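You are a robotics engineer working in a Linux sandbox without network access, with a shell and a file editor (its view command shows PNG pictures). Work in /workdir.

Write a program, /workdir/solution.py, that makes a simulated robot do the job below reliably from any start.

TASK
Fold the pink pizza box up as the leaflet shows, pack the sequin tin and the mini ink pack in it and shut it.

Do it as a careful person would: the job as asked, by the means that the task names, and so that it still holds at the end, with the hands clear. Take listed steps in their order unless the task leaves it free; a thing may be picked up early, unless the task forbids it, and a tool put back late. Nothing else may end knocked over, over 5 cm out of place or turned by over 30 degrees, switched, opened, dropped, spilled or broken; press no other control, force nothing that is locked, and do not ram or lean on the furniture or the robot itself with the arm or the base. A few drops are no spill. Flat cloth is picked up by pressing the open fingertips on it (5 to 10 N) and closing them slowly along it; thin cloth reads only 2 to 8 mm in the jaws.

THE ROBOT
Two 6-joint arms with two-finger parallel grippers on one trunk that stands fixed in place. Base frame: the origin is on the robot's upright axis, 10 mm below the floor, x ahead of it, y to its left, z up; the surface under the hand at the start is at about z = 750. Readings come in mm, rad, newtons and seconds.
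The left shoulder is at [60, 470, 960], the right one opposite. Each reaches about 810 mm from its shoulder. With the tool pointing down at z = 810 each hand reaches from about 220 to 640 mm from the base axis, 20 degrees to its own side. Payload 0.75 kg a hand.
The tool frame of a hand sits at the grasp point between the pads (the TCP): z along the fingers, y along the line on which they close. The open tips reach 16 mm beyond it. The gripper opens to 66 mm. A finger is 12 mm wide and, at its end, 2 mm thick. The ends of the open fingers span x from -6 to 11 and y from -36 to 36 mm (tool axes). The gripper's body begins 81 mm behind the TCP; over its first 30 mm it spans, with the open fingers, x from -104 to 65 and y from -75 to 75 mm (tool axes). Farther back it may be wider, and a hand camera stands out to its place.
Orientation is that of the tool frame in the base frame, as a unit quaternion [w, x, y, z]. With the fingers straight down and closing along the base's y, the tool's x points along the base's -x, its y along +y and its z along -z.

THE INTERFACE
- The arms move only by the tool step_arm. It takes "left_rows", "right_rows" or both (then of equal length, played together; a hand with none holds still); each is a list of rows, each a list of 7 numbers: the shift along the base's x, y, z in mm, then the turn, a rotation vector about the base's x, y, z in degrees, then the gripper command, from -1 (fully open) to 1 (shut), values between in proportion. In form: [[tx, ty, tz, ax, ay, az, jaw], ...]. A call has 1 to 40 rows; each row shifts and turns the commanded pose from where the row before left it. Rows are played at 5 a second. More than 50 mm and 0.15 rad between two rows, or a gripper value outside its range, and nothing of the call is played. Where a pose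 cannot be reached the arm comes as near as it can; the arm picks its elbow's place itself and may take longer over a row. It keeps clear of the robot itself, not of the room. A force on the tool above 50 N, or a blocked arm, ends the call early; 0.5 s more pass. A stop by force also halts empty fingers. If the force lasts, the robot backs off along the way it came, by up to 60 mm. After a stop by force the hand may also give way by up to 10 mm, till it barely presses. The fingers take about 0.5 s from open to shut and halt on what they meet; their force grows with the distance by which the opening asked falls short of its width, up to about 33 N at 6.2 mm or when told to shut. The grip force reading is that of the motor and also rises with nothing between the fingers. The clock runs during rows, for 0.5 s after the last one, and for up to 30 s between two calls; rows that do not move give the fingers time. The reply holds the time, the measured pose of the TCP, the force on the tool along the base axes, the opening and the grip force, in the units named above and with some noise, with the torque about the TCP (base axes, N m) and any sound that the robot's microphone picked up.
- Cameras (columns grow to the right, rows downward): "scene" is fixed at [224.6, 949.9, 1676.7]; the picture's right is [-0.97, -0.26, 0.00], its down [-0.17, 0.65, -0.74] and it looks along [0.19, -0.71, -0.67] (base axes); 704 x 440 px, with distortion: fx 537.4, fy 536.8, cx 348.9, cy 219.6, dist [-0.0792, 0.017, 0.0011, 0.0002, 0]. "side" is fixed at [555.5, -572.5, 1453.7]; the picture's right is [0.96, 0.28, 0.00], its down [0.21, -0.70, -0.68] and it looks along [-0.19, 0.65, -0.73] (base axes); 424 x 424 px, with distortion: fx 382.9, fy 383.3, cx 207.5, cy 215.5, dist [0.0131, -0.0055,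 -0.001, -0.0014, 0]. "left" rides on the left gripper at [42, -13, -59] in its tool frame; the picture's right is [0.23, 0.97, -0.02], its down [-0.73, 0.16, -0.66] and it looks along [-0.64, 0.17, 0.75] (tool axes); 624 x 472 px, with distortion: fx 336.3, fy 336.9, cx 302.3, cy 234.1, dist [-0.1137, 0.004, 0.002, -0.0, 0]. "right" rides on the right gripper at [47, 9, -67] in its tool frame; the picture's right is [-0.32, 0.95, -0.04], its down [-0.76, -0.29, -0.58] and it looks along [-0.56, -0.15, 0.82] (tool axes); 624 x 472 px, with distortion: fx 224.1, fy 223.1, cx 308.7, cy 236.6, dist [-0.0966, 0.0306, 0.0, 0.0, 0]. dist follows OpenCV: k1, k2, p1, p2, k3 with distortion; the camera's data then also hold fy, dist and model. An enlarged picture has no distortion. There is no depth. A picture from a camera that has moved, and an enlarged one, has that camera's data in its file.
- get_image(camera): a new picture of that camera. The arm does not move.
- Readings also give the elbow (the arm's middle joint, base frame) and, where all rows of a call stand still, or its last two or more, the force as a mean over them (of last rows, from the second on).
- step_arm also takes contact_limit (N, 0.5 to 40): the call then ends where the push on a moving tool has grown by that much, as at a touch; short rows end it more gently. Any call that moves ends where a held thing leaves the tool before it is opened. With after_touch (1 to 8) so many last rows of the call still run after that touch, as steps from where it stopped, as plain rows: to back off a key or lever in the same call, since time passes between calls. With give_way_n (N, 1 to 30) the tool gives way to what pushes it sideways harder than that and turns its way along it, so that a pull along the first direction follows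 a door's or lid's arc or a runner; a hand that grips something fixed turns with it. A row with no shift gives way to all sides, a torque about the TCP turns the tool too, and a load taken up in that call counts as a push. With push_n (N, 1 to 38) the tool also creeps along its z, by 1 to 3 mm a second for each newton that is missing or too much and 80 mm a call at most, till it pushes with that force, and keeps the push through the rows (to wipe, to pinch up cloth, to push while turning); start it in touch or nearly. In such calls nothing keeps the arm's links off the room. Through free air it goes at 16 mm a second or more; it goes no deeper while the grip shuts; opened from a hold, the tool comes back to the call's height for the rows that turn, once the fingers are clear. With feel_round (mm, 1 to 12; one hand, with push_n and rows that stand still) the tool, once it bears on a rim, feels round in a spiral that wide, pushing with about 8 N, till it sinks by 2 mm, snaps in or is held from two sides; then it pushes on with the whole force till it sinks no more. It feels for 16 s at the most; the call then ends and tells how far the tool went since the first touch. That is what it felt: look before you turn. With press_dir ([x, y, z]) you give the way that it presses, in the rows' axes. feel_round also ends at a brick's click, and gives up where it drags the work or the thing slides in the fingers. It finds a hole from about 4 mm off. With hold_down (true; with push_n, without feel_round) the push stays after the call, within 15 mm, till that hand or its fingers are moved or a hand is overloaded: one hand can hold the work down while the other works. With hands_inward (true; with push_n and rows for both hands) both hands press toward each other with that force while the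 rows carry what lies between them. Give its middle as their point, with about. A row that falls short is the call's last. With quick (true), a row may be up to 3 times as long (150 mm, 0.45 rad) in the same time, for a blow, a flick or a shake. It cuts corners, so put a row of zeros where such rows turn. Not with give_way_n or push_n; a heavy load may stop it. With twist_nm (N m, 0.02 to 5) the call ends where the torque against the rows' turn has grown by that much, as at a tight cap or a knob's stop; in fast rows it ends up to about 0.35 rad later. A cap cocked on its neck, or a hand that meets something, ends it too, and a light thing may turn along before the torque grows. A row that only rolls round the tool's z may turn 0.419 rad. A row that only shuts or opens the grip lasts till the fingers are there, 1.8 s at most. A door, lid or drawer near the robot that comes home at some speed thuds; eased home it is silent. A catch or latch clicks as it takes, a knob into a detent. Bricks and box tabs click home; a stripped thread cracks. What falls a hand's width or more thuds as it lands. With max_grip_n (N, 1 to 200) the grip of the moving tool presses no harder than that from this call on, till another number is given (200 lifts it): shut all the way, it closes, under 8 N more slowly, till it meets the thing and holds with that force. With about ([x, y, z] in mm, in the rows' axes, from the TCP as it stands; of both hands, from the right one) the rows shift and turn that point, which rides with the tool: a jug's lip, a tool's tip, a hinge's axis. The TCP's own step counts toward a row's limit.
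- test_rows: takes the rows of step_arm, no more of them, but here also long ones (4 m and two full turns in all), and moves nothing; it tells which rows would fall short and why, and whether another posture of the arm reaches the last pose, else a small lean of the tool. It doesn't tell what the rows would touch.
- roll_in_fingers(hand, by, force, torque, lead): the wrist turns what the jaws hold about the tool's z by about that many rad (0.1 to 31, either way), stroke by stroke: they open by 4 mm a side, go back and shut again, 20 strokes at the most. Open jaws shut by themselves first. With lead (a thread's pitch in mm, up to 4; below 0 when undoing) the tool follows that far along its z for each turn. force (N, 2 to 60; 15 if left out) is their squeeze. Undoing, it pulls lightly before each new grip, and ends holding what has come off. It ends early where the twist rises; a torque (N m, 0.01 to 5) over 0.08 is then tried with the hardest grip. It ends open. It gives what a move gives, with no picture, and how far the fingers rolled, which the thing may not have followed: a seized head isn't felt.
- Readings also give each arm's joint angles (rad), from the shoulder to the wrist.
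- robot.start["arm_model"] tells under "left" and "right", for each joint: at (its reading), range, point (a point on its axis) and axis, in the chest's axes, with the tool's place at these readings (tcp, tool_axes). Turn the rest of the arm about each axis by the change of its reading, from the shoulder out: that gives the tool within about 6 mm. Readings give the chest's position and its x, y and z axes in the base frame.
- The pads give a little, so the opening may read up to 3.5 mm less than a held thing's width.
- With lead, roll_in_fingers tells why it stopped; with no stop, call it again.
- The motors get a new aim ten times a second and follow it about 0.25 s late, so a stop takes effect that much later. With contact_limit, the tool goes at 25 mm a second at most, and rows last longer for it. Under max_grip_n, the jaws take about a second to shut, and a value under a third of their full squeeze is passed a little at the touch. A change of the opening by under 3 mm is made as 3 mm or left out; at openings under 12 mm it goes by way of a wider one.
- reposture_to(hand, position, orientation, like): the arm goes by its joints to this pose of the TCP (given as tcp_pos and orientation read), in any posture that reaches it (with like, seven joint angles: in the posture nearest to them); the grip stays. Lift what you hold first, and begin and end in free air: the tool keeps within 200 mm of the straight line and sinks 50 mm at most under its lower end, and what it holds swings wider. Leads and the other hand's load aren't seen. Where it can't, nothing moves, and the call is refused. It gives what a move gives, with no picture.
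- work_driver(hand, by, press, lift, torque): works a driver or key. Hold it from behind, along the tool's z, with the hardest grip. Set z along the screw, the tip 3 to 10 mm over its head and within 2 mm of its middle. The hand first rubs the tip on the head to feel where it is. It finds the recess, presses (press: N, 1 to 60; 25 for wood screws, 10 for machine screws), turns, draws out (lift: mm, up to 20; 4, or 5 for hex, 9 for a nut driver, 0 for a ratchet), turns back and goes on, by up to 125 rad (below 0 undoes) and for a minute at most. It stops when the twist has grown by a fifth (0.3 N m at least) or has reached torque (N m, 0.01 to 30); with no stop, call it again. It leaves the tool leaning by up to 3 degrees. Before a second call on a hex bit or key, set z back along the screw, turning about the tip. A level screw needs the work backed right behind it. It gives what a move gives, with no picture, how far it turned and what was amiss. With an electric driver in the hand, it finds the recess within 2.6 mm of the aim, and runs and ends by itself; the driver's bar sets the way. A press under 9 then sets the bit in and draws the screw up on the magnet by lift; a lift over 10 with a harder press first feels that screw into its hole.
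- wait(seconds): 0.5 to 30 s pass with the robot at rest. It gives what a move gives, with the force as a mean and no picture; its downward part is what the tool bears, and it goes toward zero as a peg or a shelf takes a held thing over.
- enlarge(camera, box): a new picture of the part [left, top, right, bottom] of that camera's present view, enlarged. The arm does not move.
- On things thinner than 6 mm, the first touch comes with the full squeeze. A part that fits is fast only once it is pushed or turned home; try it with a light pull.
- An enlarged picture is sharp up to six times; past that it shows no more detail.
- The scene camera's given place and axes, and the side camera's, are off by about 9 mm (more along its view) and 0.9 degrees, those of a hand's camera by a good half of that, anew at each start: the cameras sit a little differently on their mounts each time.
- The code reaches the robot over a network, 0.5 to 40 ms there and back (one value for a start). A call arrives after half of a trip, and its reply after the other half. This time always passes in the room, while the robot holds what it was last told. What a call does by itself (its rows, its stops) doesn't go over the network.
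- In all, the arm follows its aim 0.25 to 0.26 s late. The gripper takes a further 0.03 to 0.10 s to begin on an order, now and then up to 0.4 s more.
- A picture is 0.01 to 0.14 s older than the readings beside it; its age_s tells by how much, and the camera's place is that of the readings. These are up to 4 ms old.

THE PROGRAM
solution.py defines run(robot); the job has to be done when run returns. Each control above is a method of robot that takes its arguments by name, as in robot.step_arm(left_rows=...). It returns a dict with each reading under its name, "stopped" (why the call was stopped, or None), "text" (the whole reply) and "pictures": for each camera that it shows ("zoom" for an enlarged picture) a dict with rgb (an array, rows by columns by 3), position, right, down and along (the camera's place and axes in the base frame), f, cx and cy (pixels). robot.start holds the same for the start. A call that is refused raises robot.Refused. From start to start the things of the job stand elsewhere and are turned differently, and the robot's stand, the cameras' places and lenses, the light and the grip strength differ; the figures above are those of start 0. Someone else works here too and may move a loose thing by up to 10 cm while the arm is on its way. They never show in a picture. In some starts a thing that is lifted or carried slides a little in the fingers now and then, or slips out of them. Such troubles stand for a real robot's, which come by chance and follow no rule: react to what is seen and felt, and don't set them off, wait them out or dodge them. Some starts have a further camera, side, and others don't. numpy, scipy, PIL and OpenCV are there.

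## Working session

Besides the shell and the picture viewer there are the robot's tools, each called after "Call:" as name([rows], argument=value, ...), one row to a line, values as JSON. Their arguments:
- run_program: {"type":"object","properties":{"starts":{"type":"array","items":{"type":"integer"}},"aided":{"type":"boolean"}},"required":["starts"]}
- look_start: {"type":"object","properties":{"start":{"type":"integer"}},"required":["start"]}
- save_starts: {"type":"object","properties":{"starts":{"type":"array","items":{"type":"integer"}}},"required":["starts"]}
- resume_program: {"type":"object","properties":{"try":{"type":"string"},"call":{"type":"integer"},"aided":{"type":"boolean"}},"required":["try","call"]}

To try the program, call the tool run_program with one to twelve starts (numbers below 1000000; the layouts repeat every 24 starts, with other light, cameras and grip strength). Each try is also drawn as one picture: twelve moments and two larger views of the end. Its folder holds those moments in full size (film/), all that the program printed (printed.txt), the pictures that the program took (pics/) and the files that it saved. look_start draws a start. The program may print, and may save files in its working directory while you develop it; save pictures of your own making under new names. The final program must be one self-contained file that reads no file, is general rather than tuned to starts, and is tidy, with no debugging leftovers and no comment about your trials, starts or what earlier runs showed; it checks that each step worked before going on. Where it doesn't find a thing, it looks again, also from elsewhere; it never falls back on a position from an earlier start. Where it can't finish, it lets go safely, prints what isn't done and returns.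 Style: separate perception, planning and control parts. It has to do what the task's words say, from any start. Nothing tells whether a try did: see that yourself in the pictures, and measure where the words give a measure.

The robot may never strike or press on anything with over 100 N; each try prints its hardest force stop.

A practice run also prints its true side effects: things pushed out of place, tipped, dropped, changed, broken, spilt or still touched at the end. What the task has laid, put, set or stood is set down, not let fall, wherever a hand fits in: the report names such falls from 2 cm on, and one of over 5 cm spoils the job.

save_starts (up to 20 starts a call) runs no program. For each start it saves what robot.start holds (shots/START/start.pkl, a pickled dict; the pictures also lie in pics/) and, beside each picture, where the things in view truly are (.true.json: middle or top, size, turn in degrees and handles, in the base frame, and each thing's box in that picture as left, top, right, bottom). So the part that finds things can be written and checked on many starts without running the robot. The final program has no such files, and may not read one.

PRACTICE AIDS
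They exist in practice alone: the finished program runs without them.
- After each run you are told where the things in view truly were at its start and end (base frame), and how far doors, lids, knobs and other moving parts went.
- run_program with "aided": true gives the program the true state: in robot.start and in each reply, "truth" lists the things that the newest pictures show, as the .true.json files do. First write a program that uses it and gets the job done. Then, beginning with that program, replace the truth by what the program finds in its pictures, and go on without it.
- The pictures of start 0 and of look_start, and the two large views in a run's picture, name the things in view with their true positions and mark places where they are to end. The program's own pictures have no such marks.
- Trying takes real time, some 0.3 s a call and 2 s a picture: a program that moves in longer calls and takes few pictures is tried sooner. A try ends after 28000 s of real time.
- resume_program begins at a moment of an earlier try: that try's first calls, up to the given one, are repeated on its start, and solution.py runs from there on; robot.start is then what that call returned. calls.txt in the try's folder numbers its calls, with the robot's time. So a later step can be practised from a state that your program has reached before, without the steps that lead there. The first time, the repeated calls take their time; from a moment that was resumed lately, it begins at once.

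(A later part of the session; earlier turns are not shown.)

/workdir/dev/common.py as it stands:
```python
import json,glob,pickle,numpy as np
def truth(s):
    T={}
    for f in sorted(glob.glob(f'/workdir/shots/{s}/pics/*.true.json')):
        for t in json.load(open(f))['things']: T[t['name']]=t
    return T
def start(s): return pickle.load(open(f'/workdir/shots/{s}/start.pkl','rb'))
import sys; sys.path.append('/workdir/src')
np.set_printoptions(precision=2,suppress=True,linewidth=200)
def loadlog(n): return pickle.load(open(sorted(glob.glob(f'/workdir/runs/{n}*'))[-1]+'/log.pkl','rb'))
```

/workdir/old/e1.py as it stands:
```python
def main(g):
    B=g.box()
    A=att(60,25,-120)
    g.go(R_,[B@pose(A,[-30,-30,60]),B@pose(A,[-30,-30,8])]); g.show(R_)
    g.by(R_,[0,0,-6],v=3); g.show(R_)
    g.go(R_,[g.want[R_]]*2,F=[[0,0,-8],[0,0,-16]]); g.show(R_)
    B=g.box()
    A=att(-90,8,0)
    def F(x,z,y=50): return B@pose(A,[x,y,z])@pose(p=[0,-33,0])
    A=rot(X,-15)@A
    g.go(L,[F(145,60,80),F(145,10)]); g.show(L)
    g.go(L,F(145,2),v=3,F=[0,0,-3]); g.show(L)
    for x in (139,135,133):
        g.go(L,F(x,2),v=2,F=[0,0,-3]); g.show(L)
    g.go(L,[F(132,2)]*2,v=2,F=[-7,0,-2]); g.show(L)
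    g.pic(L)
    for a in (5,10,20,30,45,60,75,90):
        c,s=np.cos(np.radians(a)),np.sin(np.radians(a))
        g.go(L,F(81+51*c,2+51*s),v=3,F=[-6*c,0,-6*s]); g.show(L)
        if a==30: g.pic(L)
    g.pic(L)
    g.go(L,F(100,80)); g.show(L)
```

```bash
cd /workdir && cat src/c_control.py && cat dev/hooks.py dev/lib.py dev/e1.py dev/calls.py dev/x.sh
```

```text
from a_geometry import *
# ======================================================================================
# Control
# ======================================================================================

OPEN, SHUT = 66, 0
GRIP_STIFFNESS = 2.8
JOINT_STIFFNESS = np.array([150, 210, 220, 50, 60, 20.])


class Trouble(Exception):
    """A step could not be done as planned."""


class Way:
    """A waypoint: the hand's pose, its opening, and a downward push at `at` along the tool's y."""

    def __init__(self, T, jaw=None, push=0, at=0, speed=25, spin=6):
        self.T, self.jaw, self.push, self.at, self.speed, self.spin = T, jaw, push, at, speed, spin


class Arm:
    """Turns true poses into rows that make up for the arm's zero errors, sag and friction."""

    def __init__(self, hand):
        self.hand = hand
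        self.zero_error, self.footing = np.zeros(6), np.eye(4)
        self.jaw = OPEN
        self.trim = np.zeros(6)
        self.command = self.aim = self.heading = self.torque = None

    def restart(self, command, joints):
        self.command, self.aim = command, joints
        self.heading, self.torque, self.trim = np.zeros((3, 6))

    def pose_at(self, joints):
        return self.footing @ forward(self.hand, joints + self.zero_error)

    @property
    def target(self):
        return self.pose_at(self.aim)

    def joints_at(self, T):
        """The joint readings at which the hand truly has these poses."""
        return inverse(self.hand, inv(self.footing) @ T) - self.zero_error

    def solve(self, T):
        q = self.joints_at(T)
        return q if np.all((q > JOINT_LOW) & (q < JOINT_HIGH)) else None

    def above(self, T, height):
        """The pose raised to this height, and drawn in as far as the arm's reach needs."""
        raised = shift(z=max(0, height - T[2, 3])) @ T
        inward = unit((SHOULDER[self.hand] - T[:3, 3]) * [1, 1, 0])
        poses = (shift(*inward * way) @ raised for way in range(0, 100, 5))
        return next((T for T in poses if self.solve(T) is not None), raised)

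    def command_before(self, rows):
        T = self.command
        for row in rows[::-1]:
            T = pose(exp(-np.radians(row[3:6])) @ T[:3, :3], T[:3, 3] - row[:3])
        return T

    def rows_to_joints(self, q, push=0, at=0):
        T, points, axes = arm_chain(self.hand, q)
        torque = np.cross(axes, apply(T, at * Y) - points) @ (-push * Z) / 1000
        change = q - self.aim + (torque - self.torque) / JOINT_STIFFNESS
        self.heading = np.clip(self.heading + change / np.radians(0.06), -1, 1)
        self.aim, self.torque = q, torque
        g = gravity_torques(self.hand, q)
        friction = np.radians([0.18, 0.41 + 0.115 * abs(g[1] - torque[1]), 0.5, 0.17, 0.28, 0.19])
        sag = np.radians([0, 0.17 + 0.18 * g[1], 0.42, 0.8 * g[3], 0.4 * g[4] - 0.06, 0])
        lead = self.trim - sag + friction * self.heading + torque / JOINT_STIFFNESS
        command = forward(self.hand, q + lead) @ inv(TCP_TO_TIP)
        step, rotation = difference(self.command, command)
        self.command = command
        n = int(max(np.linalg.norm(step) / 49, np.linalg.norm(rotation) / 0.148)) + 1
        return [[*map(float, np.r_[step, np.degrees(rotation)] / n), float(1 - 2 * self.jaw / OPEN)]] * n

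    def rows_along(self, ways):
        """Rows for straight moves through the waypoints."""
        here, plan = self.target, []
        for way in ways:
            step, rotation = difference(here, way.T)
            n = int(max(np.linalg.norm(step) / way.speed, np.degrees(np.linalg.norm(rotation)) / way.spin)) + 1
            for t in np.arange(1, n + 1) / n:
                q = self.solve(pose(exp(rotation * t) @ here[:3, :3], here[:3, 3] + step * t))
                if q is None or np.abs(q - (plan[-1][0] if plan else self.aim)).max() > 1:
                    raise Trouble(f'the {self.hand} arm cannot reach {np.round(way.T[:3, 3])}')
                plan.append((q, way))
            here = way.T
        rows = []
        for q, way in plan:
            self.jaw = self.jaw if way.jaw is None else way.jaw
            rows += self.rows_to_joints(q, way.push, way.at)
        return rows

    def rows_swinging(self, T):
        """Rows for a straight move in free air in which the wrist's joints turn evenly."""
        start, end, here = self.aim, self.solve(T), self.target
        if end is None:
            raise Trouble(f'the {self.hand} arm cannot reach {np.round(T[:3, 3])}')
        step = T[:3, 3] - here[:3, 3]
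        n = int(max(np.linalg.norm(step) / 28, np.abs(end - start).max() / 0.12)) + 1
        rows = []
        for t in np.arange(1, n + 1) / n:
            even = start + (end - start) * t
            q = self.solve(pose(self.pose_at(even)[:3, :3], here[:3, 3] + step * t))
            rows += self.rows_to_joints(even if q is None or np.abs(q - even).max() > 0.6 else q)
        return rows


def padded(rows):
    """The hands' rows at equal length: the hand that is done first holds still."""
    count = max(map(len, rows.values()))
    return {hand: r + [[0.] * 6 + r[-1][6:]] * (count - len(r)) for hand, r in rows.items()}


class Rig:
    """The robot's two arms."""

    def __init__(self, robot):
        self.robot, self.reply = robot, robot.start
        self.arms = {hand: Arm(hand) for hand in SHOULDER}
        self.clicks = 0

    def joints(self, hand):
        return read_joints(self.reply, hand)

    def where(self, hand):
        return self.arms[hand].pose_at(self.joints(hand))

    def target(self, hand):
        return self.arms[hand].target

    def width(self, hand):
        return self.reply[hand + '_grip_width']

    def squeeze(self, hand):
        return self.reply[hand + '_grip_force']

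    def adopt(self, calibration):
        for hand, arm in self.arms.items():
            arm.zero_error, arm.footing = calibration.zero_error(hand), calibration.footing(hand)

    def order(self, hand, T):
        """Gives the arm an absolute command, from which rows can be reckoned."""
        x, y, z, w = Rotation.from_matrix(T[:3, :3]).as_quat().tolist()
        self.reply = self.robot.reposture_to(hand=hand, position=T[:3, 3].tolist(), orientation=[w, x, y, z],
                                             like=self.reply[hand + '_joint angles'])

    def anchor(self, hand):
        T = shift(z=15) @ read_tcp(self.reply, hand)
        self.order(hand, T)
        self.arms[hand].restart(T, self.joints(hand))

    def play(self, rows, carrying=False, **options):
        """Plays rows of one or both hands.

        Card that is being folded may lose touch with a finger, which stops the call. The rows then go on.
        """
        rows, done = padded(rows), 0
        while done < max(map(len, rows.values())):
            self.reply = self.robot.step_arm(**{hand + '_rows': r[done:done + 40] for hand, r in rows.items()}, **options)
            self.clicks += str(self.reply.get('heard')).count('click')
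            fault = self.reply['stopped'] or next((key for key in self.reply if 'out of reach' in key), None)
            lost = fault and not carrying and re.search(r'row (\d+).*left the tool', fault)
            done += int(lost.group(1)) if lost else 40
            for hand, arm in self.arms.items():
                if hand in rows and lost:
                    print('LOST', TAP.n, fault)
                    self.order(hand, arm.command_before(rows[hand][done:]))
                elif hand in rows and fault:
                    arm.restart(read_tcp(self.reply, hand), self.joints(hand))
            if fault and not lost:
                raise Trouble(fault)

    def move(self, hand, *ways, **options):
        self.play({hand: self.arms[hand].rows_along(ways)}, **options)

    def hover(self, hand, T, height, jaw):
        """Goes up to at least this height and over to above the pose."""
        arm = self.arms[hand]
        if arm.target[2, 3] < height - 1:
            self.move(hand, Way(arm.above(arm.target, height)))
        arm.jaw = jaw
        self.play({hand: arm.rows_swinging(arm.above(T, height))})

    def descend(self, hand, T):
        drop = self.target(hand)[2, 3] - T[2, 3]
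        if drop > 0.5:
            self.move(hand, *(Way(shift(z=min(z, drop)) @ T) for z in (50, 12)), Way(T, speed=6))

    def travel(self, hand, T, height, jaw):
        self.hover(hand, T, height, jaw)
        self.descend(hand, T)

    def grip(self, hand, jaw, **options):
        self.arms[hand].jaw = jaw
        self.play({hand: [[0.] * 6 + [float(1 - 2 * jaw / OPEN)]] * 2}, **options)

    def pause(self, hand):
        self.grip(hand, self.arms[hand].jaw)

    def pinch(self, hand, force):
        """Narrows the jaws till they squeeze with about this force. They cannot move by less than 3 mm."""
        arm = self.arms[hand]
        self.grip(hand, arm.jaw - 3.2)
        for _ in range(3):
            if self.squeeze(hand) > force - 1.5:
                break
            jaw = arm.jaw - (force - self.squeeze(hand)) / GRIP_STIFFNESS
            self.grip(hand, arm.jaw + 3.2)
            self.grip(hand, jaw)

    def let_go(self, hand):
        """After a stop: opens, and backs out along the fingers and upward."""
        arm = self.arms[hand]
        with suppress(Trouble):
            self.move(hand, Way(shift(z=2) @ arm.target))
        with suppress(Trouble):
            self.grip(hand, min(OPEN, max(arm.jaw, self.width(hand) + 18)), max_grip_n=200)
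        with suppress(Trouble):
            self.move(hand, Way(arm.above(arm.target @ shift(z=-40), arm.target[2, 3] + 60), speed=10))

    def wait(self, seconds):
        self.reply = self.robot.wait(seconds=seconds)

    def trim(self, hand):
        """In free air: learns by how much the joints miss their aim."""
        arm = self.arms[hand]
        arm.trim = np.clip(arm.trim + 0.8 * (arm.aim - self.joints(hand)), -0.01, 0.01)

    def follow(self, hand, ways, force=6):
        """Goes from waypoint to waypoint, and makes up for the give of the arm up to about this force."""
        arm = self.arms[hand]
        limit = force * np.array([0.6, 0.6, 0.4, 0.2, 0.2, 0.03]) / JOINT_STIFFNESS
        for way in ways:
            self.move(hand, way)
            arm.trim = np.clip(arm.trim + 0.6 * (arm.aim - self.joints(hand)), -limit, limit)
        arm.trim = np.zeros(6)

    def move_both(self, left, right):
        """Both hands pass their waypoints in step."""
        rows = {LEFT: [], RIGHT: []}
        for ways in zip(left, right):
            for hand, part in padded({h: self.arms[h].rows_along([way]) for h, way in zip(rows, ways)}).items():
                rows[hand] += part
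        self.play(rows)

# ---------------- dev hooks (never part of the final program)
import pickle, glob, time, sys, traceback, builtins
np.set_printoptions(precision=1, suppress=True, linewidth=220)
RESUME = None; STOP = 99; FIX = False; LOUD = False
def print(*a):
    with open('dev.txt', 'a') as f: builtins.print(*a, file=f)
    if LOUD: builtins.print(*a)
def f0(a): return ' '.join('%.0f' % x for x in np.ravel(a))
def f1(a): return ' '.join('%.1f' % x for x in np.ravel(a))
def ab(n): return ''.join(w[0] for w in n.split()).upper()
class Tap:
    def __init__(s, robot):
        s._r = robot; s.start = robot.start; s.Refused = robot.Refused; s.log = [('start', {}, robot.start)]; s.n0 = 0; s.T = {}; s.upd(robot.start); s.notes = []
    def upd(s, r):
        for t in r.get('truth', []): s.T[t['name'].replace('pink pizza box ', '')] = t
    @property
    def n(s): return s.n0 + len(s.log) - 1
    def __getattr__(s, n):
        def f(**k):
            r = getattr(s._r, n)(**k); s.log.append((n, k, r)); s.upd(r)
            for key in r:
                if not key.startswith(('left_', 'right_', 'chest', 'time', 'text', 'stopped', 'truth', 'pictures', 'taken', 'stops')) and 'allow a turn' not in key and n != 'enlarge': print(s.n, key, r[key])
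            return r
        return f
TAP = None
def true_box(z):
    b = TAP.T['pink pizza box']
    return Box({'x': b['centre'][0], 'y': b['centre'][1], 'z': z, 'yaw': b['yaw'], **{n: TAP.T[n]['now'] for n in HINGES if n in TAP.T}})
LAST = {}
def truth_line():
    if 'pink pizza box' not in TAP.T: return ''
    b = TAP.T['pink pizza box']; new = {n: TAP.T[n]['now'] for n in HINGES if n in TAP.T and abs(TAP.T[n]['now'] - LAST.get(n, 0)) > 2.5}; LAST.update(new)
    return 'B ' + f0([*b['centre'][:2], b['yaw']]) + (' t%d' % b['tilt'] if b['tilt'] else '') + ' ' + ' '.join(f"{ab(n)}{a:.0f}" for n, a in new.items())
def show(rig, h, tag='', B=np.eye(4)):
    M, C = rig.where(h), rig.target(h)
    print(TAP.n, tag, 'e', f0(B[:3, :3].T @ (M[:3, 3] - C[:3, 3])), 'F%.0f' % np.linalg.norm(rig.reply[h + '_force']), 'w%.1f/%.0f' % (rig.width(h), rig.squeeze(h)), truth_line())
class _P(pickle.Pickler):
    def persistent_id(s, o):
        for n in ('TAP', 'TIN', 'INK_PACK'):
            if o is globals()[n]: return n
        if isinstance(o, type) and globals().get(o.__name__) is o and o.__module__ == __name__: return o.__name__
class _U(pickle.Unpickler):
    def persistent_load(s, p): return globals()[p]
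def save(state, tag=''):
    for v in state[0].eyes.wide.values(): v.logs = v.pink = v.light = v.robot = v.rgb = None
    with open(f'state{TAP.n}.pkl', 'wb') as f: _P(f).dump((state, TAP.T))
    print('[%d %s]' % (TAP.n, tag))
def load():
    state, T = _U(open(glob.glob(f'/workdir/runs/{RESUME[0]}/state{RESUME[1]}.pkl')[0], 'rb')).load()
    TAP.n0 = RESUME[1]; TAP.T = {**T, **TAP.T}
    return state
def run(robot):
    global TAP
    TAP = Tap(robot)
    try: main(TAP)
    except Exception: print(traceback.format_exc()); builtins.print(traceback.format_exc()[-200:])
    finally: pickle.dump(TAP.log, open('log.pkl', 'wb')); _P(open('notes.pkl', 'wb')).dump(TAP.notes)
def truth_mapped(job):
    t = true_box(job.box['z']); T = job.fix @ t.frame
    return t.but({'x': T[0, 3], 'y': T[1, 3], 'yaw': bearing(T[:3, 0])})
_look, _find, _room = Job.look, Job.find_items, Workspace.plan_room
def dev_look(job):
    before, expected, n0, t0 = job.box, dict(job.expected), len(TAP.log), time.process_time()
    try: _look(job)
    except Trouble as e: print('LOOKFAIL', e)
    if 'pink pizza box' not in TAP.T: return
    t = truth_mapped(job); d = {k: wrap(job.box[k] - t[k]) for k in ('x', 'y', 'yaw', *HINGES)}
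    TAP.notes.append(('look', n0, len(TAP.log), before.values, expected, set(job.loose), t.values, job.eyes.calibration.errors, job.eyes.pink_levels))
    if t['wall top'] > 75: d['wall top'] = d['inner wall'] = 0
    if t['lid'] > 85: d.update(dict.fromkeys(hanging_on(['lid'])[1:], 0))
    bad = max(abs(d['x']), abs(d['y'])) > 5 or max(abs(d[n]) for n in HINGES) > 12
    print(TAP.n, ' look q%.2f %.0fs' % (job.share, time.process_time() - t0), truth_line(), '| err', ' '.join('%s%+.0f' % (ab(k) if k in HINGES else k, v) for k, v in d.items() if abs(v) > (4 if k in HINGES else 2)), 'BAD' * bool(bad))
    if bad and FIX: job.box = t
def dev_find(job, items, near):
    _find(job, items, near)
    if not hasattr(job, 'fix') and 'pink pizza box' in TAP.T: job.fix = shift(*(job.box.frame[:3, 3] - TAP.T['pink pizza box']['centre']))
    for it in items:
        b, t = job.space.things[it], TAP.T.get(it.name)
        if t: print(TAP.n, ' item', ab(it.name), np.round(it.last, 2).tolist(), 'err', f1(b.top - job.fix[:3, 3] - [*t['centre'][:2], t['foot_top_z'][1]]), 'w%.1f' % (b.size[1] - t['size'][1]), 'in box', f0(apply(inv(job.box.frame), b.top)))
def dev_room(space, box, steps):
    m = _room(space, box, steps)
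    if m: print('  move to', f0([m[0][k] for k in ('x', 'y', 'yaw')]))
    else:
        ms = [space.box_margins(box, np.eye(4)[None])[0]] + [space.choose(*st)[1] for st in steps]
        if min(ms) < 5: print('  margins', f0(ms))
    return m
Job.look, Job.find_items, Workspace.plan_room = dev_look, dev_find, dev_room
def snap(job, cam='scene', r=90, at=(0, 0, 30)):
    job.eyes.close_up(cam, apply(job.box.frame, [at]), r)
STAGES = ['survey', 'fold_side_walls', 'fold_ears', 'raise_front_wall', 'roll_inner_wall', 'fold_back_wall', 'fold_lid', 'pack TIN', 'pack INK_PACK', 'shut']
def after(job, i): pass
def main(robot):
    job, first = load() if RESUME else (Job(robot), 0)
    for i in range(first, min(len(STAGES), STOP + 1)):
        name, *args = STAGES[i].split()
        try: getattr(job, name)(*[globals()[a] for a in args])
        except Trouble as e:
            print('FAILED', name, e); builtins.print('FAILED', name, e); return
        after(job, i); save((job, i + 1), STAGES[i] + ' done')
    builtins.print('DONE')
"""calls.py RUN hand names a-b c-d: per call readings"""
import sys,pickle,glob,numpy as np
run,hand,names=sys.argv[1:4]
log=pickle.load(open(glob.glob(f'/workdir/runs/{run}/log.pkl')[0],'rb'))
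ab=lambda n:''.join(w[0] for w in n.replace('pink pizza box ','').split()).upper()
for rg in sys.argv[4:]:
    a,b=map(int,rg.split('-'))
    for i in range(a,b+1):
        n,k,r=log[i]
        if hand+'_force' not in r: continue
        T={ab(t['name']):t for t in r.get('truth',[])}
        rows=k.get(hand+'_rows')
        print(i,n[:4],rows and (len(rows),round(33*(1-rows[-1][6]),1)),'w',r[hand+'_grip_width'],r[hand+'_grip_force'],'p',r[hand+'_tcp_pos'],'F',np.round(r[hand+'_force']),[T[x]['now'] for x in names.split(',') if x in T],T.get('PPB',{}).get('centre'),T.get('PPB',{}).get('yaw'),T.get('PPB',{}).get('tilt'))
    print()
#!/bin/sh
# usage: x.sh < experiment   (builds a dev solution.py)
cd /workdir; (cat src/?_*.py | grep -v '^from [a-z]_[a-z]* import'; cat dev/hooks.py dev/lib.py; cat) > solution.py
```

```bash
cd /workdir && cat src/a_geometry.py
```

```text
"""Folds the pizza box as its leaflet shows, packs the tin and the ink pack, and shuts it.

Lengths are in mm and angles in degrees, but for joint angles and rotation vectors (rad).
"""
import re
from contextlib import suppress
from itertools import accumulate, chain

import cv2
import numpy as np
from scipy.ndimage import binary_opening
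from scipy.optimize import least_squares, minimize
from scipy.spatial.transform import Rotation

# ======================================================================================
# Geometry
# ======================================================================================

X, Y, Z = np.eye(3)
LEFT, RIGHT = 'left', 'right'


def sin(degrees):
    return np.sin(np.radians(degrees))


def cos(degrees):
    return np.cos(np.radians(degrees))


def wrap(degrees, period=360):
    return (degrees + period / 2) % period - period / 2


def bearing(v):
    return np.degrees(np.arctan2(v[1], v[0]))


def unit(v):
    v = np.asarray(v, float)
    return v / np.maximum(np.linalg.norm(v, axis=-1, keepdims=True), 1e-9)


def exp(vector):
    return cv2.Rodrigues(np.asarray(vector, float))[0]


def log(R):
    return Rotation.from_matrix(R).as_rotvec()


def pose(R, p=(0, 0, 0)):
    T = np.eye(4)
    T[:3, :3], T[:3, 3] = R, p
    return T


def shift(x=0, y=0, z=0):
    return pose(np.eye(3), (x, y, z))


def turn(axis, degrees):
    return pose(exp(np.asarray(axis) * np.radians(degrees)))


def inv(T):
    return pose(T[:3, :3].T, -T[:3, :3].T @ T[:3, 3])


def apply(T, points):
    return np.asarray(points, float) @ T[:3, :3].T + T[:3, 3]


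def small_motion(six):
    return pose(exp(six[:3]), six[3:])


def difference(A, B):
    """The shift and the rotation vector, in base axes, that lead from pose A to pose B."""
    return B[:3, 3] - A[:3, 3], log(B[:3, :3] @ A[:3, :3].T)


def attitude(yaw, lean=0, toward=0):
    """Fingers down, the camera looking along `yaw`, the wrist leaning to the bearing `toward`."""
    return turn([-sin(toward), cos(toward), 0], lean) @ turn(Z, yaw) @ turn(Y, 180)


class Block:
    """An upright block with rounded corners. Its frame lies in the middle of its top."""

    def __init__(self, frame, size, rounding=0):
        self.frame, self.size, self.rounding = frame, np.asarray(size, float), rounding
        self.top, self.yaw = frame[:3, 3], bearing(frame[:3, 0])

    def beside(self, points):
        """The distance of points from its outline, seen from above; negative inside."""
        out = np.abs(apply(inv(self.frame), points)[..., :2]) - self.size[:2] / 2 + self.rounding
        return np.linalg.norm(np.maximum(out, 0), axis=-1) + np.minimum(out.max(-1), 0) - self.rounding

    def distance(self, points):
        return np.maximum(self.beside(points), points[..., 2] - self.top[2])


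# ---- The arms. Poses of a hand are those of the point midway between its fingertips. ----

SHOULDER = {LEFT: np.array([60., 470, 960]), RIGHT: np.array([60., -470, 960])}
UPPER_ARM = np.array([59.55, 0, 300])
FOREARM, HAND_LENGTH, FULL_STRETCH = 300, 216, 602
TCP_TO_TIP = shift(z=16)
JOINT_LOW = np.radians([-170, -100, 22, -172, -100, -172])
JOINT_HIGH = np.radians([170, 69, 176, 172, 124, 172])
HAND_BODY = np.array([(x, s * y, z) for s in (-1, 1) for x, y, z in (
    (-15, 75, -97), (15, 75, -97), (-104, 25, -100), (68, 28, -72), (68, 28, -100), (-30, 35, -190), (30, 35, -190))], float)
PLATFORM_FRONT, PLATFORM_TOP = 183, 848


def about_y(a):
    c, s = np.cos(a), np.sin(a)
    return np.array([[c, 0, s], [0, 1, 0], [-s, 0, c]])


def about_z(a):
    c, s = np.cos(a), np.sin(a)
    return np.array([[c, -s, 0], [s, c, 0], [0, 0, 1]])


def arm_chain(hand, q):
    """The hand's pose, and a point on each joint's axis with that axis."""
    waist = about_z(q[0])
    upper = waist @ about_y(q[1])
    fore = upper @ about_y(q[2])
    rolled = fore @ about_z(q[3])
    tool = rolled @ about_y(q[4]) @ about_z(q[5])
    shoulder = SHOULDER[hand]
    elbow = shoulder + upper @ UPPER_ARM
    wrist = elbow + FOREARM * fore[:, 2]
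    points = np.array([shoulder, shoulder, elbow, wrist, wrist, wrist])
    axes = np.array([Z, waist[:, 1], waist[:, 1], fore[:, 2], rolled[:, 1], tool[:, 2]])
    return pose(tool, wrist + HAND_LENGTH * tool[:, 2]), points, axes


def forward(hand, q):
    return arm_chain(hand, q)[0]


def inverse(hand, T):
    """The joint angles for poses of the hand. For a pose too far away, the elbow is beyond its limit."""
    x, y, z = np.moveaxis(T[..., :3, 3] - HAND_LENGTH * T[..., :3, 2] - SHOULDER[hand], -1, 0)
    upper, crank = np.linalg.norm(UPPER_ARM), np.arctan2(UPPER_ARM[0], UPPER_ARM[2])
    c = (x * x + y * y + z * z - upper ** 2 - FOREARM ** 2) / (2 * upper * FOREARM)
    bend, waist = np.arccos(np.clip(c, -1, 1)) - np.maximum(c - 1, 0), np.arctan2(y, x)
    lift = np.arctan2(np.hypot(x, y), z) - crank - np.arctan2(FOREARM * np.sin(bend), upper + FOREARM * c)
    fore = Rotation.from_euler('ZY', np.stack([waist, lift + bend + crank], -1).reshape(-1, 2)).as_matrix()
    M = fore.swapaxes(1, 2).reshape(T[..., :3, :3].shape) @ T[..., :3, :3]
    return np.stack([waist, lift, bend + crank, np.arctan2(M[..., 1, 2], M[..., 0, 2]),
                     np.arccos(np.clip(M[..., 2, 2], -1, 1)), np.arctan2(M[..., 2, 1], -M[..., 2, 0])], -1)


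def hand_outline(jaw):
    """Points on the outside of the tapering fingers and of the hand's body."""
    return np.r_[[(x, s * (jaw / 2 + 2 + back / 4), -back) for back in (0, 12, 25, 40, 55, 75) for s in (-1, 1)
                  for x in (-4.3 - 0.21 * back, 7.7 + min(0.51 * back, 22))], HAND_BODY]


def gravity_torques(hand, q):
    T, points, axes = arm_chain(hand, q)
    shoulder, elbow, wrist = points[[0, 2, 3]]
    masses = [(1, (shoulder + elbow) / 2, 0.8), (2, (elbow + wrist) / 2, 0.75),
              (5, wrist + 90 * T[:3, 2] - 12 * T[:3, 0], 0.75)]
    torques = np.zeros(6)
    for last, centre, mass in masses:
        moments = (np.cross(centre - points, -9.81e-3 * mass * Z) * axes).sum(1)
        torques[:last + 1] += moments[:last + 1]
    return torques


def read_joints(reply, hand):
    q = np.delete(np.array(reply[hand + '_joint angles']), 2)
    return q * [-1, 1, 1, -1, 1, -1] if hand == LEFT else q


def read_tcp(reply, hand):
    w, x, y, z = reply[hand + '_orientation']
    return pose(Rotation.from_quat([x, y, z, w]).as_matrix(), reply[hand + '_tcp_pos'])


# ---- The box. Its frame lies in the middle of the base's card: x across, y toward the lid. ----

CARD = 1.6
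WALL = 52.0
HALF_WIDTH, HALF_LENGTH = 81.0, 64.6
SIDES = {'left': -1, 'right': 1}


class Panel:
    """A convex piece of the flat blank. `creases` numbers the edges that are not cut."""

    def __init__(self, parent, pivot, outward, corners, creases):
        self.parent = parent
        self.hinge = shift(*pivot) @ turn(Z, outward)
        self.unhinge = inv(self.hinge)
        self.corners = np.array([(x, y, 0.) for x, y in corners])
        self.edges = np.roll(self.corners, -1, 0) - self.corners
        self.normals = unit(np.cross(self.edges, Z))
        self.normals *= np.sign(self.normals[0] @ (self.corners[0] - self.corners.mean(0)))
        self.cut = [i for i in range(len(corners)) if i not in creases]


def make_panels():
    def strip(parent, y0, half0, y1, half1, creases):
        return Panel(parent, (0, y0), 90 * np.sign(y0),
                     [(-half0, y0), (half0, y0), (half1, y1), (-half1, y1)], creases)

    panels = {'base': strip(None, -64.6, 81, 64.6, 81, (0, 1, 2, 3)),
              'front wall': strip('base', -64.6, 82.3, -116.6, 82.3, (0, 2)),
              'wall top': strip('front wall', -116.6, 78.7, -121.4, 78.7, (0, 2)),
              'inner wall': strip('wall top', -121.4, 78.7, -171.3, 75.9, (0,)),
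              'back wall': strip('base', 64.6, 81.3, 116.7, 81.3, (0, 2)),
              'lid': strip('back wall', 116.7, 77.2, 238.6, 77.2, (0, 1, 2, 3)),
              'lid flap': strip('lid', 238.6, 73.7, 282.7, 61.7, (0,))}
    for side, s in SIDES.items():
        def piece(parent, pivot, outward, corners, creases):
            return Panel(parent, (s * pivot[0], pivot[1]), outward,
                         [(s * x, y) for x, y in corners], creases)
        wall = side + ' side'
        panels[wall] = piece('base', (81, 0), 90 - 90 * s,
                             [(81, -62.3), (81, 62.3), (133, 62.3), (133, -62.3)], (0, 1, 3))
        panels[side + ' front ear'] = piece(wall, (81, -62.3), -90, [
            (83.5, -62.3), (131.7, -62.3), (131.7, -101), (122, -121.6), (83.5, -121.6)], (0,))
        panels[side + ' back ear'] = piece(wall, (81, 62.3), 90, [
            (83.5, 62.3), (131.7, 62.3), (131.7, 99.5), (122, 119), (83.5, 119)], (0,))
        panels[side + ' lid wing'] = piece('lid', (77.2, 116.7), 90 - 90 * s, [
            (77.2, 233.8), (77.2, 121.6), (86, 123.2), (95.8, 129.2), (105.3, 139.8), (114.3, 153.8),
            (122.9, 170.8), (122.9, 216.3)], (0,))
    return panels


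PANELS = make_panels()
HINGES = [name for name in PANELS if name != 'base']
CORNER_COUNTS = np.cumsum([len(panel.corners) for panel in PANELS.values()])


def hanging_on(names):
    """These panels and all that move with them."""
    found = []
    for name in HINGES:
        if name in names or PANELS[name].parent in found:
            found.append(name)
    return found


class Box:
    """Where the box is and how far each crease is folded."""

    def __init__(self, values):
        self.values = {'roll': 0., 'pitch': 0., **dict.fromkeys(HINGES, 0.), **values}
        v = self.values
        self.frame = (shift(v['x'], v['y'], v['z']) @ turn(Z, v['yaw'])
                      @ turn(X, v['pitch']) @ turn(Y, v['roll']))
        self.placed = {'base': self.frame}
        for name in HINGES:
            self.placed[name] = self.hinge(name) @ turn(Y, -v[name]) @ PANELS[name].unhinge

    def __getitem__(self, name):
        return self.values[name]

    def but(self, changes):
        return Box({**self.values, **dict(changes)})

    def hinge(self, name):
        """The frame of a crease: x along the unfolded flap, z to the side that it folds to."""
        return self.placed[PANELS[name].parent] @ PANELS[name].hinge

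    def corners(self, name):
        return apply(self.placed[name], PANELS[name].corners)

    def all_corners(self):
        return np.concatenate([self.corners(name) for name in PANELS])

    @property
    def top(self):
        return self.all_corners()[:, 2].max()
```

```bash
cd /workdir && wc runs/056_*/dev.txt && grep -n "swept" -B8 -A22 runs/056_start7/dev.txt | cut -c1-260 | head -60
```

```text
   94  1258  5490 runs/056_start1/dev.txt
   62   878  3924 runs/056_start13/dev.txt
  154  2030  8155 runs/056_start2/dev.txt
  140  1645  6803 runs/056_start3/dev.txt
  129  1687  7126 runs/056_start4/dev.txt
  213  2864 11501 runs/056_start6/dev.txt
  237  3197 12898 runs/056_start7/dev.txt
  187  2375  9513 runs/056_start8/dev.txt
 1216 15934 65410 total
70-467 half e -1 -4 -1 F19 w54.6/6 B 398 232 1 WT10 IW20
71-469 peak e -1 -3 -2 F17 w51.5/1 B 398 232 1 WT15 IW36 LS78 LFE99
72-477  look q0.72 2s B 399 236 1 WT1 IW17 LFE88 | err  
73-491 crease front wall e 0 -2 -3 F17 w0.8/33 B 398 236 2 FW60 WT-2 IW-5
74-499  look q0.62 4s B 396 237 1 FW32 WT4 IW7 | err  
75-[499 raise_front_wall done]
76-  move to 374 140 12
77-511  look q0.79 1s B 378 138 11 RS77 | err  
78:523 swept e 1 -0 -1 F11 w47.9/0 B 380 135 11 FW80 WT7 IW12 RS91
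79-547 rolled e 0 -1 -0 F21 w30.0/0 B 381 134 11 FW90 WT25 IW131 LS88
80-549 clamped e 1 0 -1 F23 w5.9/4 B 383 135 11 WT55 IW125
81-557 press 10 e -6 7 -15 F4 w0.0/25 B 385 134 10 
82-558 press 20 e -12 10 -28 F9 w0.0/26 B 385 134 10 
83-559 press 25 e -14 11 -31 F15 w0.0/26 B 385 134 10 t1 
84-560 press 30 e -14 12 -32 F24 w0.0/26 B 385 134 10 t1 
85-561 press 35 e -14 12 -32 F33 w0.0/26 B 385 134 10 t1 
86-562 press 35 e -14 12 -32 F34 w0.0/26 B 385 134 10 t1 
87-563 press 39 e -13 13 -33 F40 w0.0/26 B 385 134 10 t2 RS88
88-564 press 39 e -13 13 -33 F40 w0.0/26 B 385 135 10 t2 
89-565 press 39 e -13 13 -33 F40 w0.0/26 B 385 135 10 t2 
90-566 press 43 e -12 13 -33 F46 w0.0/26 B 385 135 10 t2 
91-567 press 43 e -12 13 -33 F46 w0.0/26 B 385 135 10 t2 
92-570 press 10 e 0 5 -4 F4 w0.0/0 B 388 135 10 t3 
93-571 press 20 e -8 12 -25 F4 w0.0/0 B 388 135 10 t3 
94-572 press 25 e -9 15 -31 F8 w0.0/0 B 388 135 10 t4 
95-573 press 30 e -9 14 -31 F17 w0.0/0 B 388 135 10 t4 
96-574 press 35 e -8 14 -32 F25 w0.0/0 B 388 135 10 t4 
97-575 press 35 e -8 14 -32 F25 w0.0/0 B 388 135 10 t4 
98-576 press 39 e -9 15 -33 F32 w0.0/0 B 388 135 10 t4 
99-577 press 39 e -9 15 -33 F33 w0.0/0 B 388 135 10 t4 
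100-578 press 39 e -9 15 -33 F32 w0.0/0 B 388 135 10 t4 
--
109-588 press 35 e -9 15 -33 F27 w0.0/0 B 388 135 10 t4 
110-589 press 39 e -9 15 -33 F31 w0.0/0 B 388 135 10 t4 
111-590 press 39 e -9 15 -33 F31 w0.0/0 B 388 135 10 t4 
112-591 press 39 e -9 15 -33 F32 w0.0/0 B 388 135 10 t4 
113-592 press 43 e -9 15 -34 F40 w0.0/0 B 388 135 10 t4 
114-593 press 43 e -9 15 -34 F41 w0.0/0 B 388 135 10 t4 
115-594 press 47 e -9 15 -34 F44 w0.0/0 B 388 135 10 t4 
116-603  look q0.82 9s B 385 108 12 FW52 WT28 IW77 LS81 RS82 | err WT-13 IW+12 BAD
117:615 swept e 5 5 18 F12 w46.8/0 B 392 114 11 FW45 WT47 IW73 LS90 RS92
118-629 rolled e -2 1 -7 F14 w30.2/0 B 389 112 11 FW-0 WT40 IW142 LS81 LFE80
119-631 clamped e -0 -1 -5 F2 w4.5/0 B 389 110 12 FW10 IW136 LFE86 RS82
120-639 press 10 e -7 6 -14 F3 w0.0/26 B 390 111 12 
121-640 press 20 e -14 12 -31 F7 w0.0/26 B 390 111 12 
122-641 press 25 e -13 13 -33 F14 w0.0/26 B 390 111 12 
123-642 press 30 e -20 20 -51 F9 w0.0/26 B 361 103 17 IW132 RS42 RBE81
124-643 press 35 e -20 20 -51 F16 w0.0/26 B 361 103 18 
125-644 press 35 e -20 20 -51 F17 w0.0/26 B 361 103 18 
126-645 press 39 e -20 20 -52 F26 w0.0/26 B 361 103 18 
127-646 press 39 e -20 20 -52 F27 w0.0/26 B 361 103 18 
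128-647 press 39 e -20 20 -52 F27 w0.0/25 B 361 103 18 
129-648 press 43 e -20 20 -52 F29 w0.0/26 B 361 103 18 
130-649 press 43 e -20 20 -52 F29 w0.0/26 B 361 103 18 
131-650 press 47 e -21 20 -52 F36 w0.0/26 B 361 103 18 
132-652 press 10 e -6 5 -14 F5 w0.0/26 B 361 97 16 WT35 IW114 LFE94 RS62 RFE84
133-653 press 20 e -13 14 -36 F3 w0.0/26 B 361 97 16 RS53
134-654 press 25 e -18 17 -47 F5 w0.0/26 B 358 93 19 FW12 WT31 IW90 LFE99 RS43
135-655 press 30 e -21 18 -51 F14 w0.0/25 B 355 90 21 LFE102 RS38 RBE76
136-656 press 35 e -20 19 -51 F20 w0.0/26 B 355 90 21 
```

```bash
cd /workdir && for r in 055_start0 055_start12 055_start5 056_start1 056_start2 056_start3 056_start4 056_start6 056_start8; do echo == $r; grep -m1 "swept" -B2 -A10 runs/$r/dev.txt | cut -c1-160; done
```

```text
== 055_start0
  move to 362 140 4
359  look q0.72 2s B 359 144 4  | err  
367 swept e 1 -2 1 F12 w47.9/0 B 362 140 5 FW86 WT4 IW12 RS91
391 rolled e 1 5 17 F38 w32.1/6 B 362 141 4 FW91 WT-9 IW2 LFE94 RFE111
393 clamped e 1 5 17 F17 w23.3/33 B 361 146 6 FW86 WT-4 LFE89 RS82 RFE89
398 press 10 e -8 2 -8 F7 w0.0/25 B 361 160 7 t1 FW69 WT-0 IW13 LFE85 RS90 RFE109
399 press 15 e -9 2 -10 F10 w0.0/25 B 360 160 7 t1 
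400 press 20 e -10 3 -12 F18 w0.0/26 B 359 160 7 t1 
401 press 25 e -10 3 -12 F26 w0.0/26 B 359 160 7 t1 
402 press 30 e -9 2 -11 F36 w0.0/25 B 359 160 7 t1 
403 press 35 e -9 3 -11 F44 w0.0/26 B 359 160 7 t1 
Trying again: stopped in row 2 (left hand): the force on the tool passed its limit at 65 N (the readings are from after the stop); the commanded pose is now the
417  look q0.71 9s B 356 166 6 FW51 IW20 RS82 RFE88 | err IW-5 
== 055_start12
  move to 422 120 4
396  look q0.77 1s B 421 121 4  | err  
404 swept e 1 0 2 F13 w47.7/0 B 423 116 4 FW84 WT4 IW17 RS91
428 rolled e -0 -3 -2 F23 w30.1/2 B 422 113 5 t1 FW90 WT10 IW139 LS89
430 clamped e 0 -2 -4 F11 w5.7/7 B 424 119 3 WT54 IW125
435 press 10 e 1 -0 -1 F18 w0.0/26 B 424 119 3 
436 press 15 e 0 2 -3 F19 w0.0/25 B 424 119 3 WT60 IW120
437 press 20 e 0 3 -4 F22 w0.0/26 B 424 119 4 WT63 IW117
438 heard click, click
438 press 25 e -1 4 -8 F28 w0.0/26 B 424 119 4 WT90 IW91
448  look q0.80 8s B 424 119 3  | err  
[448 roll_inner_wall done]
454 crease back wall e 3 1 -0 F8 w5.5/32 B 423 184 3 t90 BW89 LBE90
== 055_start5
  move to 338 140 4
310  look q0.80 1s B 343 139 4  | err  
318 swept e 1 -0 2 F11 w47.7/0 B 344 137 4 FW86 IW8 RS91
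342 rolled e -1 1 -1 F20 w30.1/1 B 344 136 5 FW90 WT27 IW126 LS88
344 clamped e -0 -1 -1 F4 w5.9/4 B 344 138 4 WT54
349 press 10 e 1 -1 2 F18 w0.0/26 B 344 138 4 
350 press 15 e 0 1 1 F19 w0.0/26 B 344 138 4 IW123
351 press 20 e -0 1 -0 F28 w0.0/26 B 344 138 4 WT64 IW116
352 press 25 e -0 1 -1 F30 w0.0/26 B 344 138 4 WT68 IW112
353 press 30 e -0 2 -3 F36 w0.0/26 B 344 137 4 WT79 IW101
354 heard click, click
354 press 35 e -1 2 -4 F42 w0.0/26 B 344 137 4 WT88 IW92
364  look q0.75 7s B 344 139 4  | err WT+23 IW-21 LFE-8 BAD
== 056_start1
  move to 326 200 28
549  look q0.67 1s B 328 199 27  | err  
561 swept e 1 1 -0 F11 w48.0/0 B 332 196 27 FW81 WT5 IW16 RS91
585 rolled e -1 10 31 F28 w36.8/19 B 332 194 29 FW90 WT1 IW112 LS84 LFE90 RFE108
587 clamped e -1 12 32 F14 w28.4/28 B 333 195 29 IW118 RFE103
596  look q0.64 10s B 334 185 29 FW52 WT5 IW70 LFE86 RS83 RFE88 | err WT-5 RFE+6 
  move to 302 200 28
608  look q0.62 2s B 305 198 28  | err WT-5 RFE+7 
620 swept e -1 5 13 F21 w47.6/0 B 309 195 29 FW70 WT9 IW95 LFE100 RS91
Trying again: stopped in row 1 (right hand): the force on the tool passed its limit at 50 N (the readings are from after the stop); the commanded pose is now th
642  look q0.65 8s B 310 206 27 FW49 WT5 IW69 LFE86 RS83 | err WT-6 RFE+4 
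654 swept e 0 4 13 F23 w47.6/0 B 313 203 27 FW68 WT9 IW95 LFE97 RS91
Trying again: stopped in row 1 (right hand): the force on the tool passed its limit at 50 N (the readings are from after the stop); the commanded pose is now th
== 056_start2
  move to 386 140 12
369  look q0.56 3s B 388 134 11 RS80 | err  
381 swept e 0 1 -0 F14 w47.8/0 B 391 131 11 FW85 WT4 IW11 RS91
405 rolled e 2 -0 1 F18 w30.2/0 B 391 130 11 FW90 WT29 IW125 LS88
407 clamped e 0 -2 -2 F5 w5.9/5 B 392 130 11 WT54
415 press 10 e -0 -4 2 F20 w0.0/17 B 389 131 14 
416 press 20 e -0 -4 1 F29 w0.0/17 B 389 131 14 WT58 IW122
417 press 25 e -0 -4 1 F33 w0.0/17 B 389 131 14 
418 press 30 e 1 -4 1 F41 w0.0/17 B 389 131 14 
421 press 10 e -0 -1 4 F16 w0.0/0 B 388 131 13 
422 press 20 e 1 -1 4 F21 w0.0/0 B 388 131 13 
423 press 25 e -0 -1 3 F34 w0.0/0 B 388 131 13 
424 press 30 e 0 -1 3 F37 w0.0/0 B 388 131 13 
== 056_start3
  move to 338 160 12
454  look q0.76 1s B 339 158 12  | err LFE+4 RFE+5 
466 swept e -1 -1 -1 F12 w48.3/0 B 341 155 12 FW79 WT5 IW15 RS91
490 rolled e 0 -1 0 F18 w30.7/1 B 341 155 12 FW90 WT36 IW129 LS88 LFE90
492 clamped e 1 1 1 F21 w5.8/6 B 342 153 12 t1 WT54 IW125
500 press 10 e 0 -0 0 F15 w0.0/25 B 342 152 13 t2 
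501 press 20 e 0 1 -2 F25 w0.0/26 B 342 151 13 t1 WT68 IW112
502 press 25 e -1 2 -4 F29 w0.0/26 B 342 151 13 t1 WT81 IW100
503 heard click, click
512  look q0.81 8s B 345 151 12 WT87 IW93 | err  
[512 roll_inner_wall done]
519 crease back wall e 9 -2 9 F9 w5.8/33 B 337 206 12 t87 BW81 L6 RBE89
526  look q0.71 2s B 344 148 12 BW33 L-1 RBE85 | err  
== 056_start4
  move to 362 160 12
345  look q0.73 1s B 349 163 12  | err  
357 swept e 1 1 1 F14 w47.6/0 B 353 158 12 FW80 WT5 IW14 RS92
381 rolled e -1 1 0 F22 w29.8/0 B 354 158 13 FW90 WT26 IW132 LS88
383 clamped e 0 1 -1 F22 w6.0/5 B 356 157 13 WT54 IW125
391 press 10 e -1 -3 4 F18 w0.0/26 B 357 155 12 t1 
392 press 20 e -1 -1 3 F29 w0.0/26 B 356 155 13 t1 WT81 IW99
393 heard click, click
393 press 25 e -2 -1 2 F35 w0.0/26 B 356 155 13 t1 WT90 IW90
402  look q0.69 10s B 355 156 13  | err  
[402 roll_inner_wall done]
409 crease back wall e 2 0 -2 F8 w5.4/33 B 340 218 12 t90 BW90
416  look q0.70 1s B 356 154 14 BW38 | err  
== 056_start6
  move to 326 160 12
359  look q0.76 1s B 333 159 11  | err  
371 swept e -0 -0 1 F13 w47.5/0 B 338 156 11 FW81 WT4 IW12 RS91
395 rolled e -1 -1 1 F21 w30.4/0 B 338 156 11 FW90 WT27 IW129 LS88
397 clamped e 2 -0 1 F23 w5.7/8 B 342 155 11 WT54 IW125
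405 press 10 e 2 -1 2 F18 w0.0/26 B 343 154 10 t1 WT62 IW118
406 press 20 e -12 13 -28 F5 w0.0/26 B 344 154 10 t1 
407 press 25 e -13 15 -33 F11 w0.0/26 B 344 154 10 t1 RS88
408 press 30 e -12 15 -33 F22 w0.0/26 B 344 154 10 t2 WT59 IW121
409 press 35 e -13 14 -33 F27 w0.0/26 B 344 154 10 t2 
410 press 35 e -13 14 -33 F27 w0.0/26 B 344 154 10 t2 
411 press 39 e -12 14 -34 F36 w0.0/26 B 344 154 10 t2 
412 press 39 e -12 15 -34 F35 w0.0/25 B 344 154 10 t2 
== 056_start8
  move to 398 120 4
412  look q0.71 1s B 400 118 4  | err  
424 swept e -0 1 3 F13 w47.8/0 B 400 116 4 FW79 WT5 IW18 RS91
Trying again: stopped in row 1 (right hand): the force on the tool passed its limit at 50 N (the readings are from after the stop); the commanded pose is now th
462  look q0.61 8s B 400 147 0 FW52 IW53 LS82 RS82 | err FW+5 WT+82 IW+37 BAD
  move to 398 120 4
474  look q0.63 3s B 399 120 4  | err FW+5 WT+80 IW+34 BAD
486 swept e -2 13 32 F17 w46.8/0 B 402 116 5 FW43 WT16 IW105 LS89 LFE93 RS92
497 rolled e -2 3 -4 F14 w30.2/1 B 406 125 2 FW-0 WT23 IW156 LS82 LFE71
LOST 498 stopped in row 4 (right hand): the held thing left the tool; the commanded pose is now the measured one
501 clamped e 1 2 8 F10 w5.2/0 B 405 120 5 FW17 WT16 IW146 LS64 LFE86 RS82
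508 press 10 e 9 2 9 F4 w0.0/26 B 405 120 5 
509 press 20 e 0 11 -12 F4 w0.0/26 B 405 120 5 
```

```bash
cd /workdir && ls runs/056_start7/ runs/056_start7/film; ls runs/056_start7/pics | wc -l; ls runs/056_start7/pics | tail -5; sed -n 545,560p runs/056_start7/calls.txt | cut -c1-200; cat dev/mont.py dev/looks.py
```

```text
runs/056_start7/:
calls.txt
dev.txt
film
film.png
log.pkl
notes.pkl
pics
printed.txt
solution.py
state361.pkl
state441.pkl
state499.pkl
state73.pkl

runs/056_start7/film:
00_0s.png
01_37s.png
02_79s.png
03_151s.png
04_233s.png
05_347s.png
06_482s.png
07_669s.png
08_886s.png
09_1094s.png
10_1291s.png
11_1502s.png
406
899_left.png
900_zoom.json
900_zoom.png
901_zoom.json
901_zoom.png
545 1091.6 s step_arm
546 1092.9 s step_arm
547 1093.6 s step_arm
548 1095.4 s step_arm
549 1097.3 s step_arm
550 1098.1 s step_arm
551 1104.8 s step_arm
552 1105.8 s step_arm
553 1105.8 s get_image
554 1105.8 s enlarge
555 1107.3 s step_arm
556 1109.5 s step_arm
557 1110.4 s step_arm
558 1111.3 s step_arm
559 1112.3 s step_arm
560 1113.2 s step_arm
import sys,glob,cv2,numpy as np,os
# mont.py run pattern cols width [slice]
run=sorted(glob.glob(f'/workdir/runs/{sys.argv[1]}*'))[-1]
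fs=sorted(sum([glob.glob(f'{run}/pics/*{p}*.png') if '/' not in p else glob.glob(f'{run}/{p}') for p in sys.argv[2].split(',')],[]))
if len(sys.argv)>5: fs=eval('fs['+sys.argv[5]+']') if ':' in sys.argv[5] else [fs[int(i)] for i in sys.argv[5].split(',')]
c=int(sys.argv[3]);w=int(sys.argv[4]);h=w*3//4
ims=[]
for f in fs:
    a=cv2.imread(f); s=min(w/a.shape[1],h/a.shape[0]); a=cv2.resize(a,None,fx=s,fy=s,interpolation=cv2.INTER_AREA)[:h,:w]
    o=np.zeros((h,w,3),np.uint8);o[:a.shape[0],:a.shape[1]]=a; cv2.putText(o,os.path.basename(f)[:-4],(3,14),0,.5,(0,255,255));ims.append(o)
while len(ims)%c: ims.append(ims[0]*0)
cv2.imwrite('/workdir/dev/a.png',np.vstack([np.hstack(ims[i:i+c]) for i in range(0,len(ims),c)]))
from common import *
from d_planning import *
ab=lambda n:''.join(w[0] for w in n.split()).upper() if n in HINGES else n
class Look: pass
def looks(run, pick=lambda k:True):
    for d in sorted(glob.glob(f'/workdir/runs/{run}')):
        L=pickle.load(open(d+'/log.pkl','rb')); N=pickle.load(open(d+'/notes.pkl','rb'))
        for note in N:
            if note[0]!='look': continue
            k=Look(); _,n0,k.n,before,k.expected,k.locked,truth,errors,k.levels=note
            k.before,k.truth,k.cal,k.run=Box(before),Box(truth),Calibration(errors),d.split('/')[-1]; k.n-=1
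            if not pick(k): continue
            k.views=[]
            for name,a,r in L[n0:k.n+1]:
                if name in('enlarge','get_image'): k.views.append(View(a['camera'],list(r['pictures'].values())[0],last))
                else: last=r
            k.tracker=lambda views=None,k=k:Tracker(views or k.views[:3],k.cal,k.levels,k.truth.all_corners().mean(0))
            yield k
def errs(b,t,lim=4):
    d={k:wrap(b[k]-t[k]) for k in('x','y','yaw',*HINGES)}
    return ' '.join('%s%+.0f'%(ab(k),v) for k,v in d.items() if abs(v)>(lim if k in HINGES else 2.5))
def draw(view,cal,box,names=PANELS,col=(0,255,0),im=None):
    im=view.rgb.copy() if im is None else im
    for n in names: cv2.polylines(im,[view.project(cal.camera(view),box.corners(n)).astype(np.int32)],True,col,1)
    return im
def tile(ims,c,w):
    h=w*3//4; out=[]
    for a in ims:
        if a.ndim==2: a=cv2.cvtColor(np.clip(a,0,255).astype(np.uint8),cv2.COLOR_GRAY2RGB)
        s=min(w/a.shape[1],h/a.shape[0]); a=cv2.resize(a,None,fx=s,fy=s,interpolation=cv2.INTER_AREA)[:h,:w]; o=np.zeros((h,w,3),np.uint8); o[:a.shape[0],:a.shape[1]]=a; out.append(o)
    while len(out)%c: out.append(out[0]*0)
    cv2.imwrite('/workdir/dev/a.png',np.vstack([np.hstack(out[i:i+c]) for i in range(0,len(out),c)])[:,:,::-1])
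```

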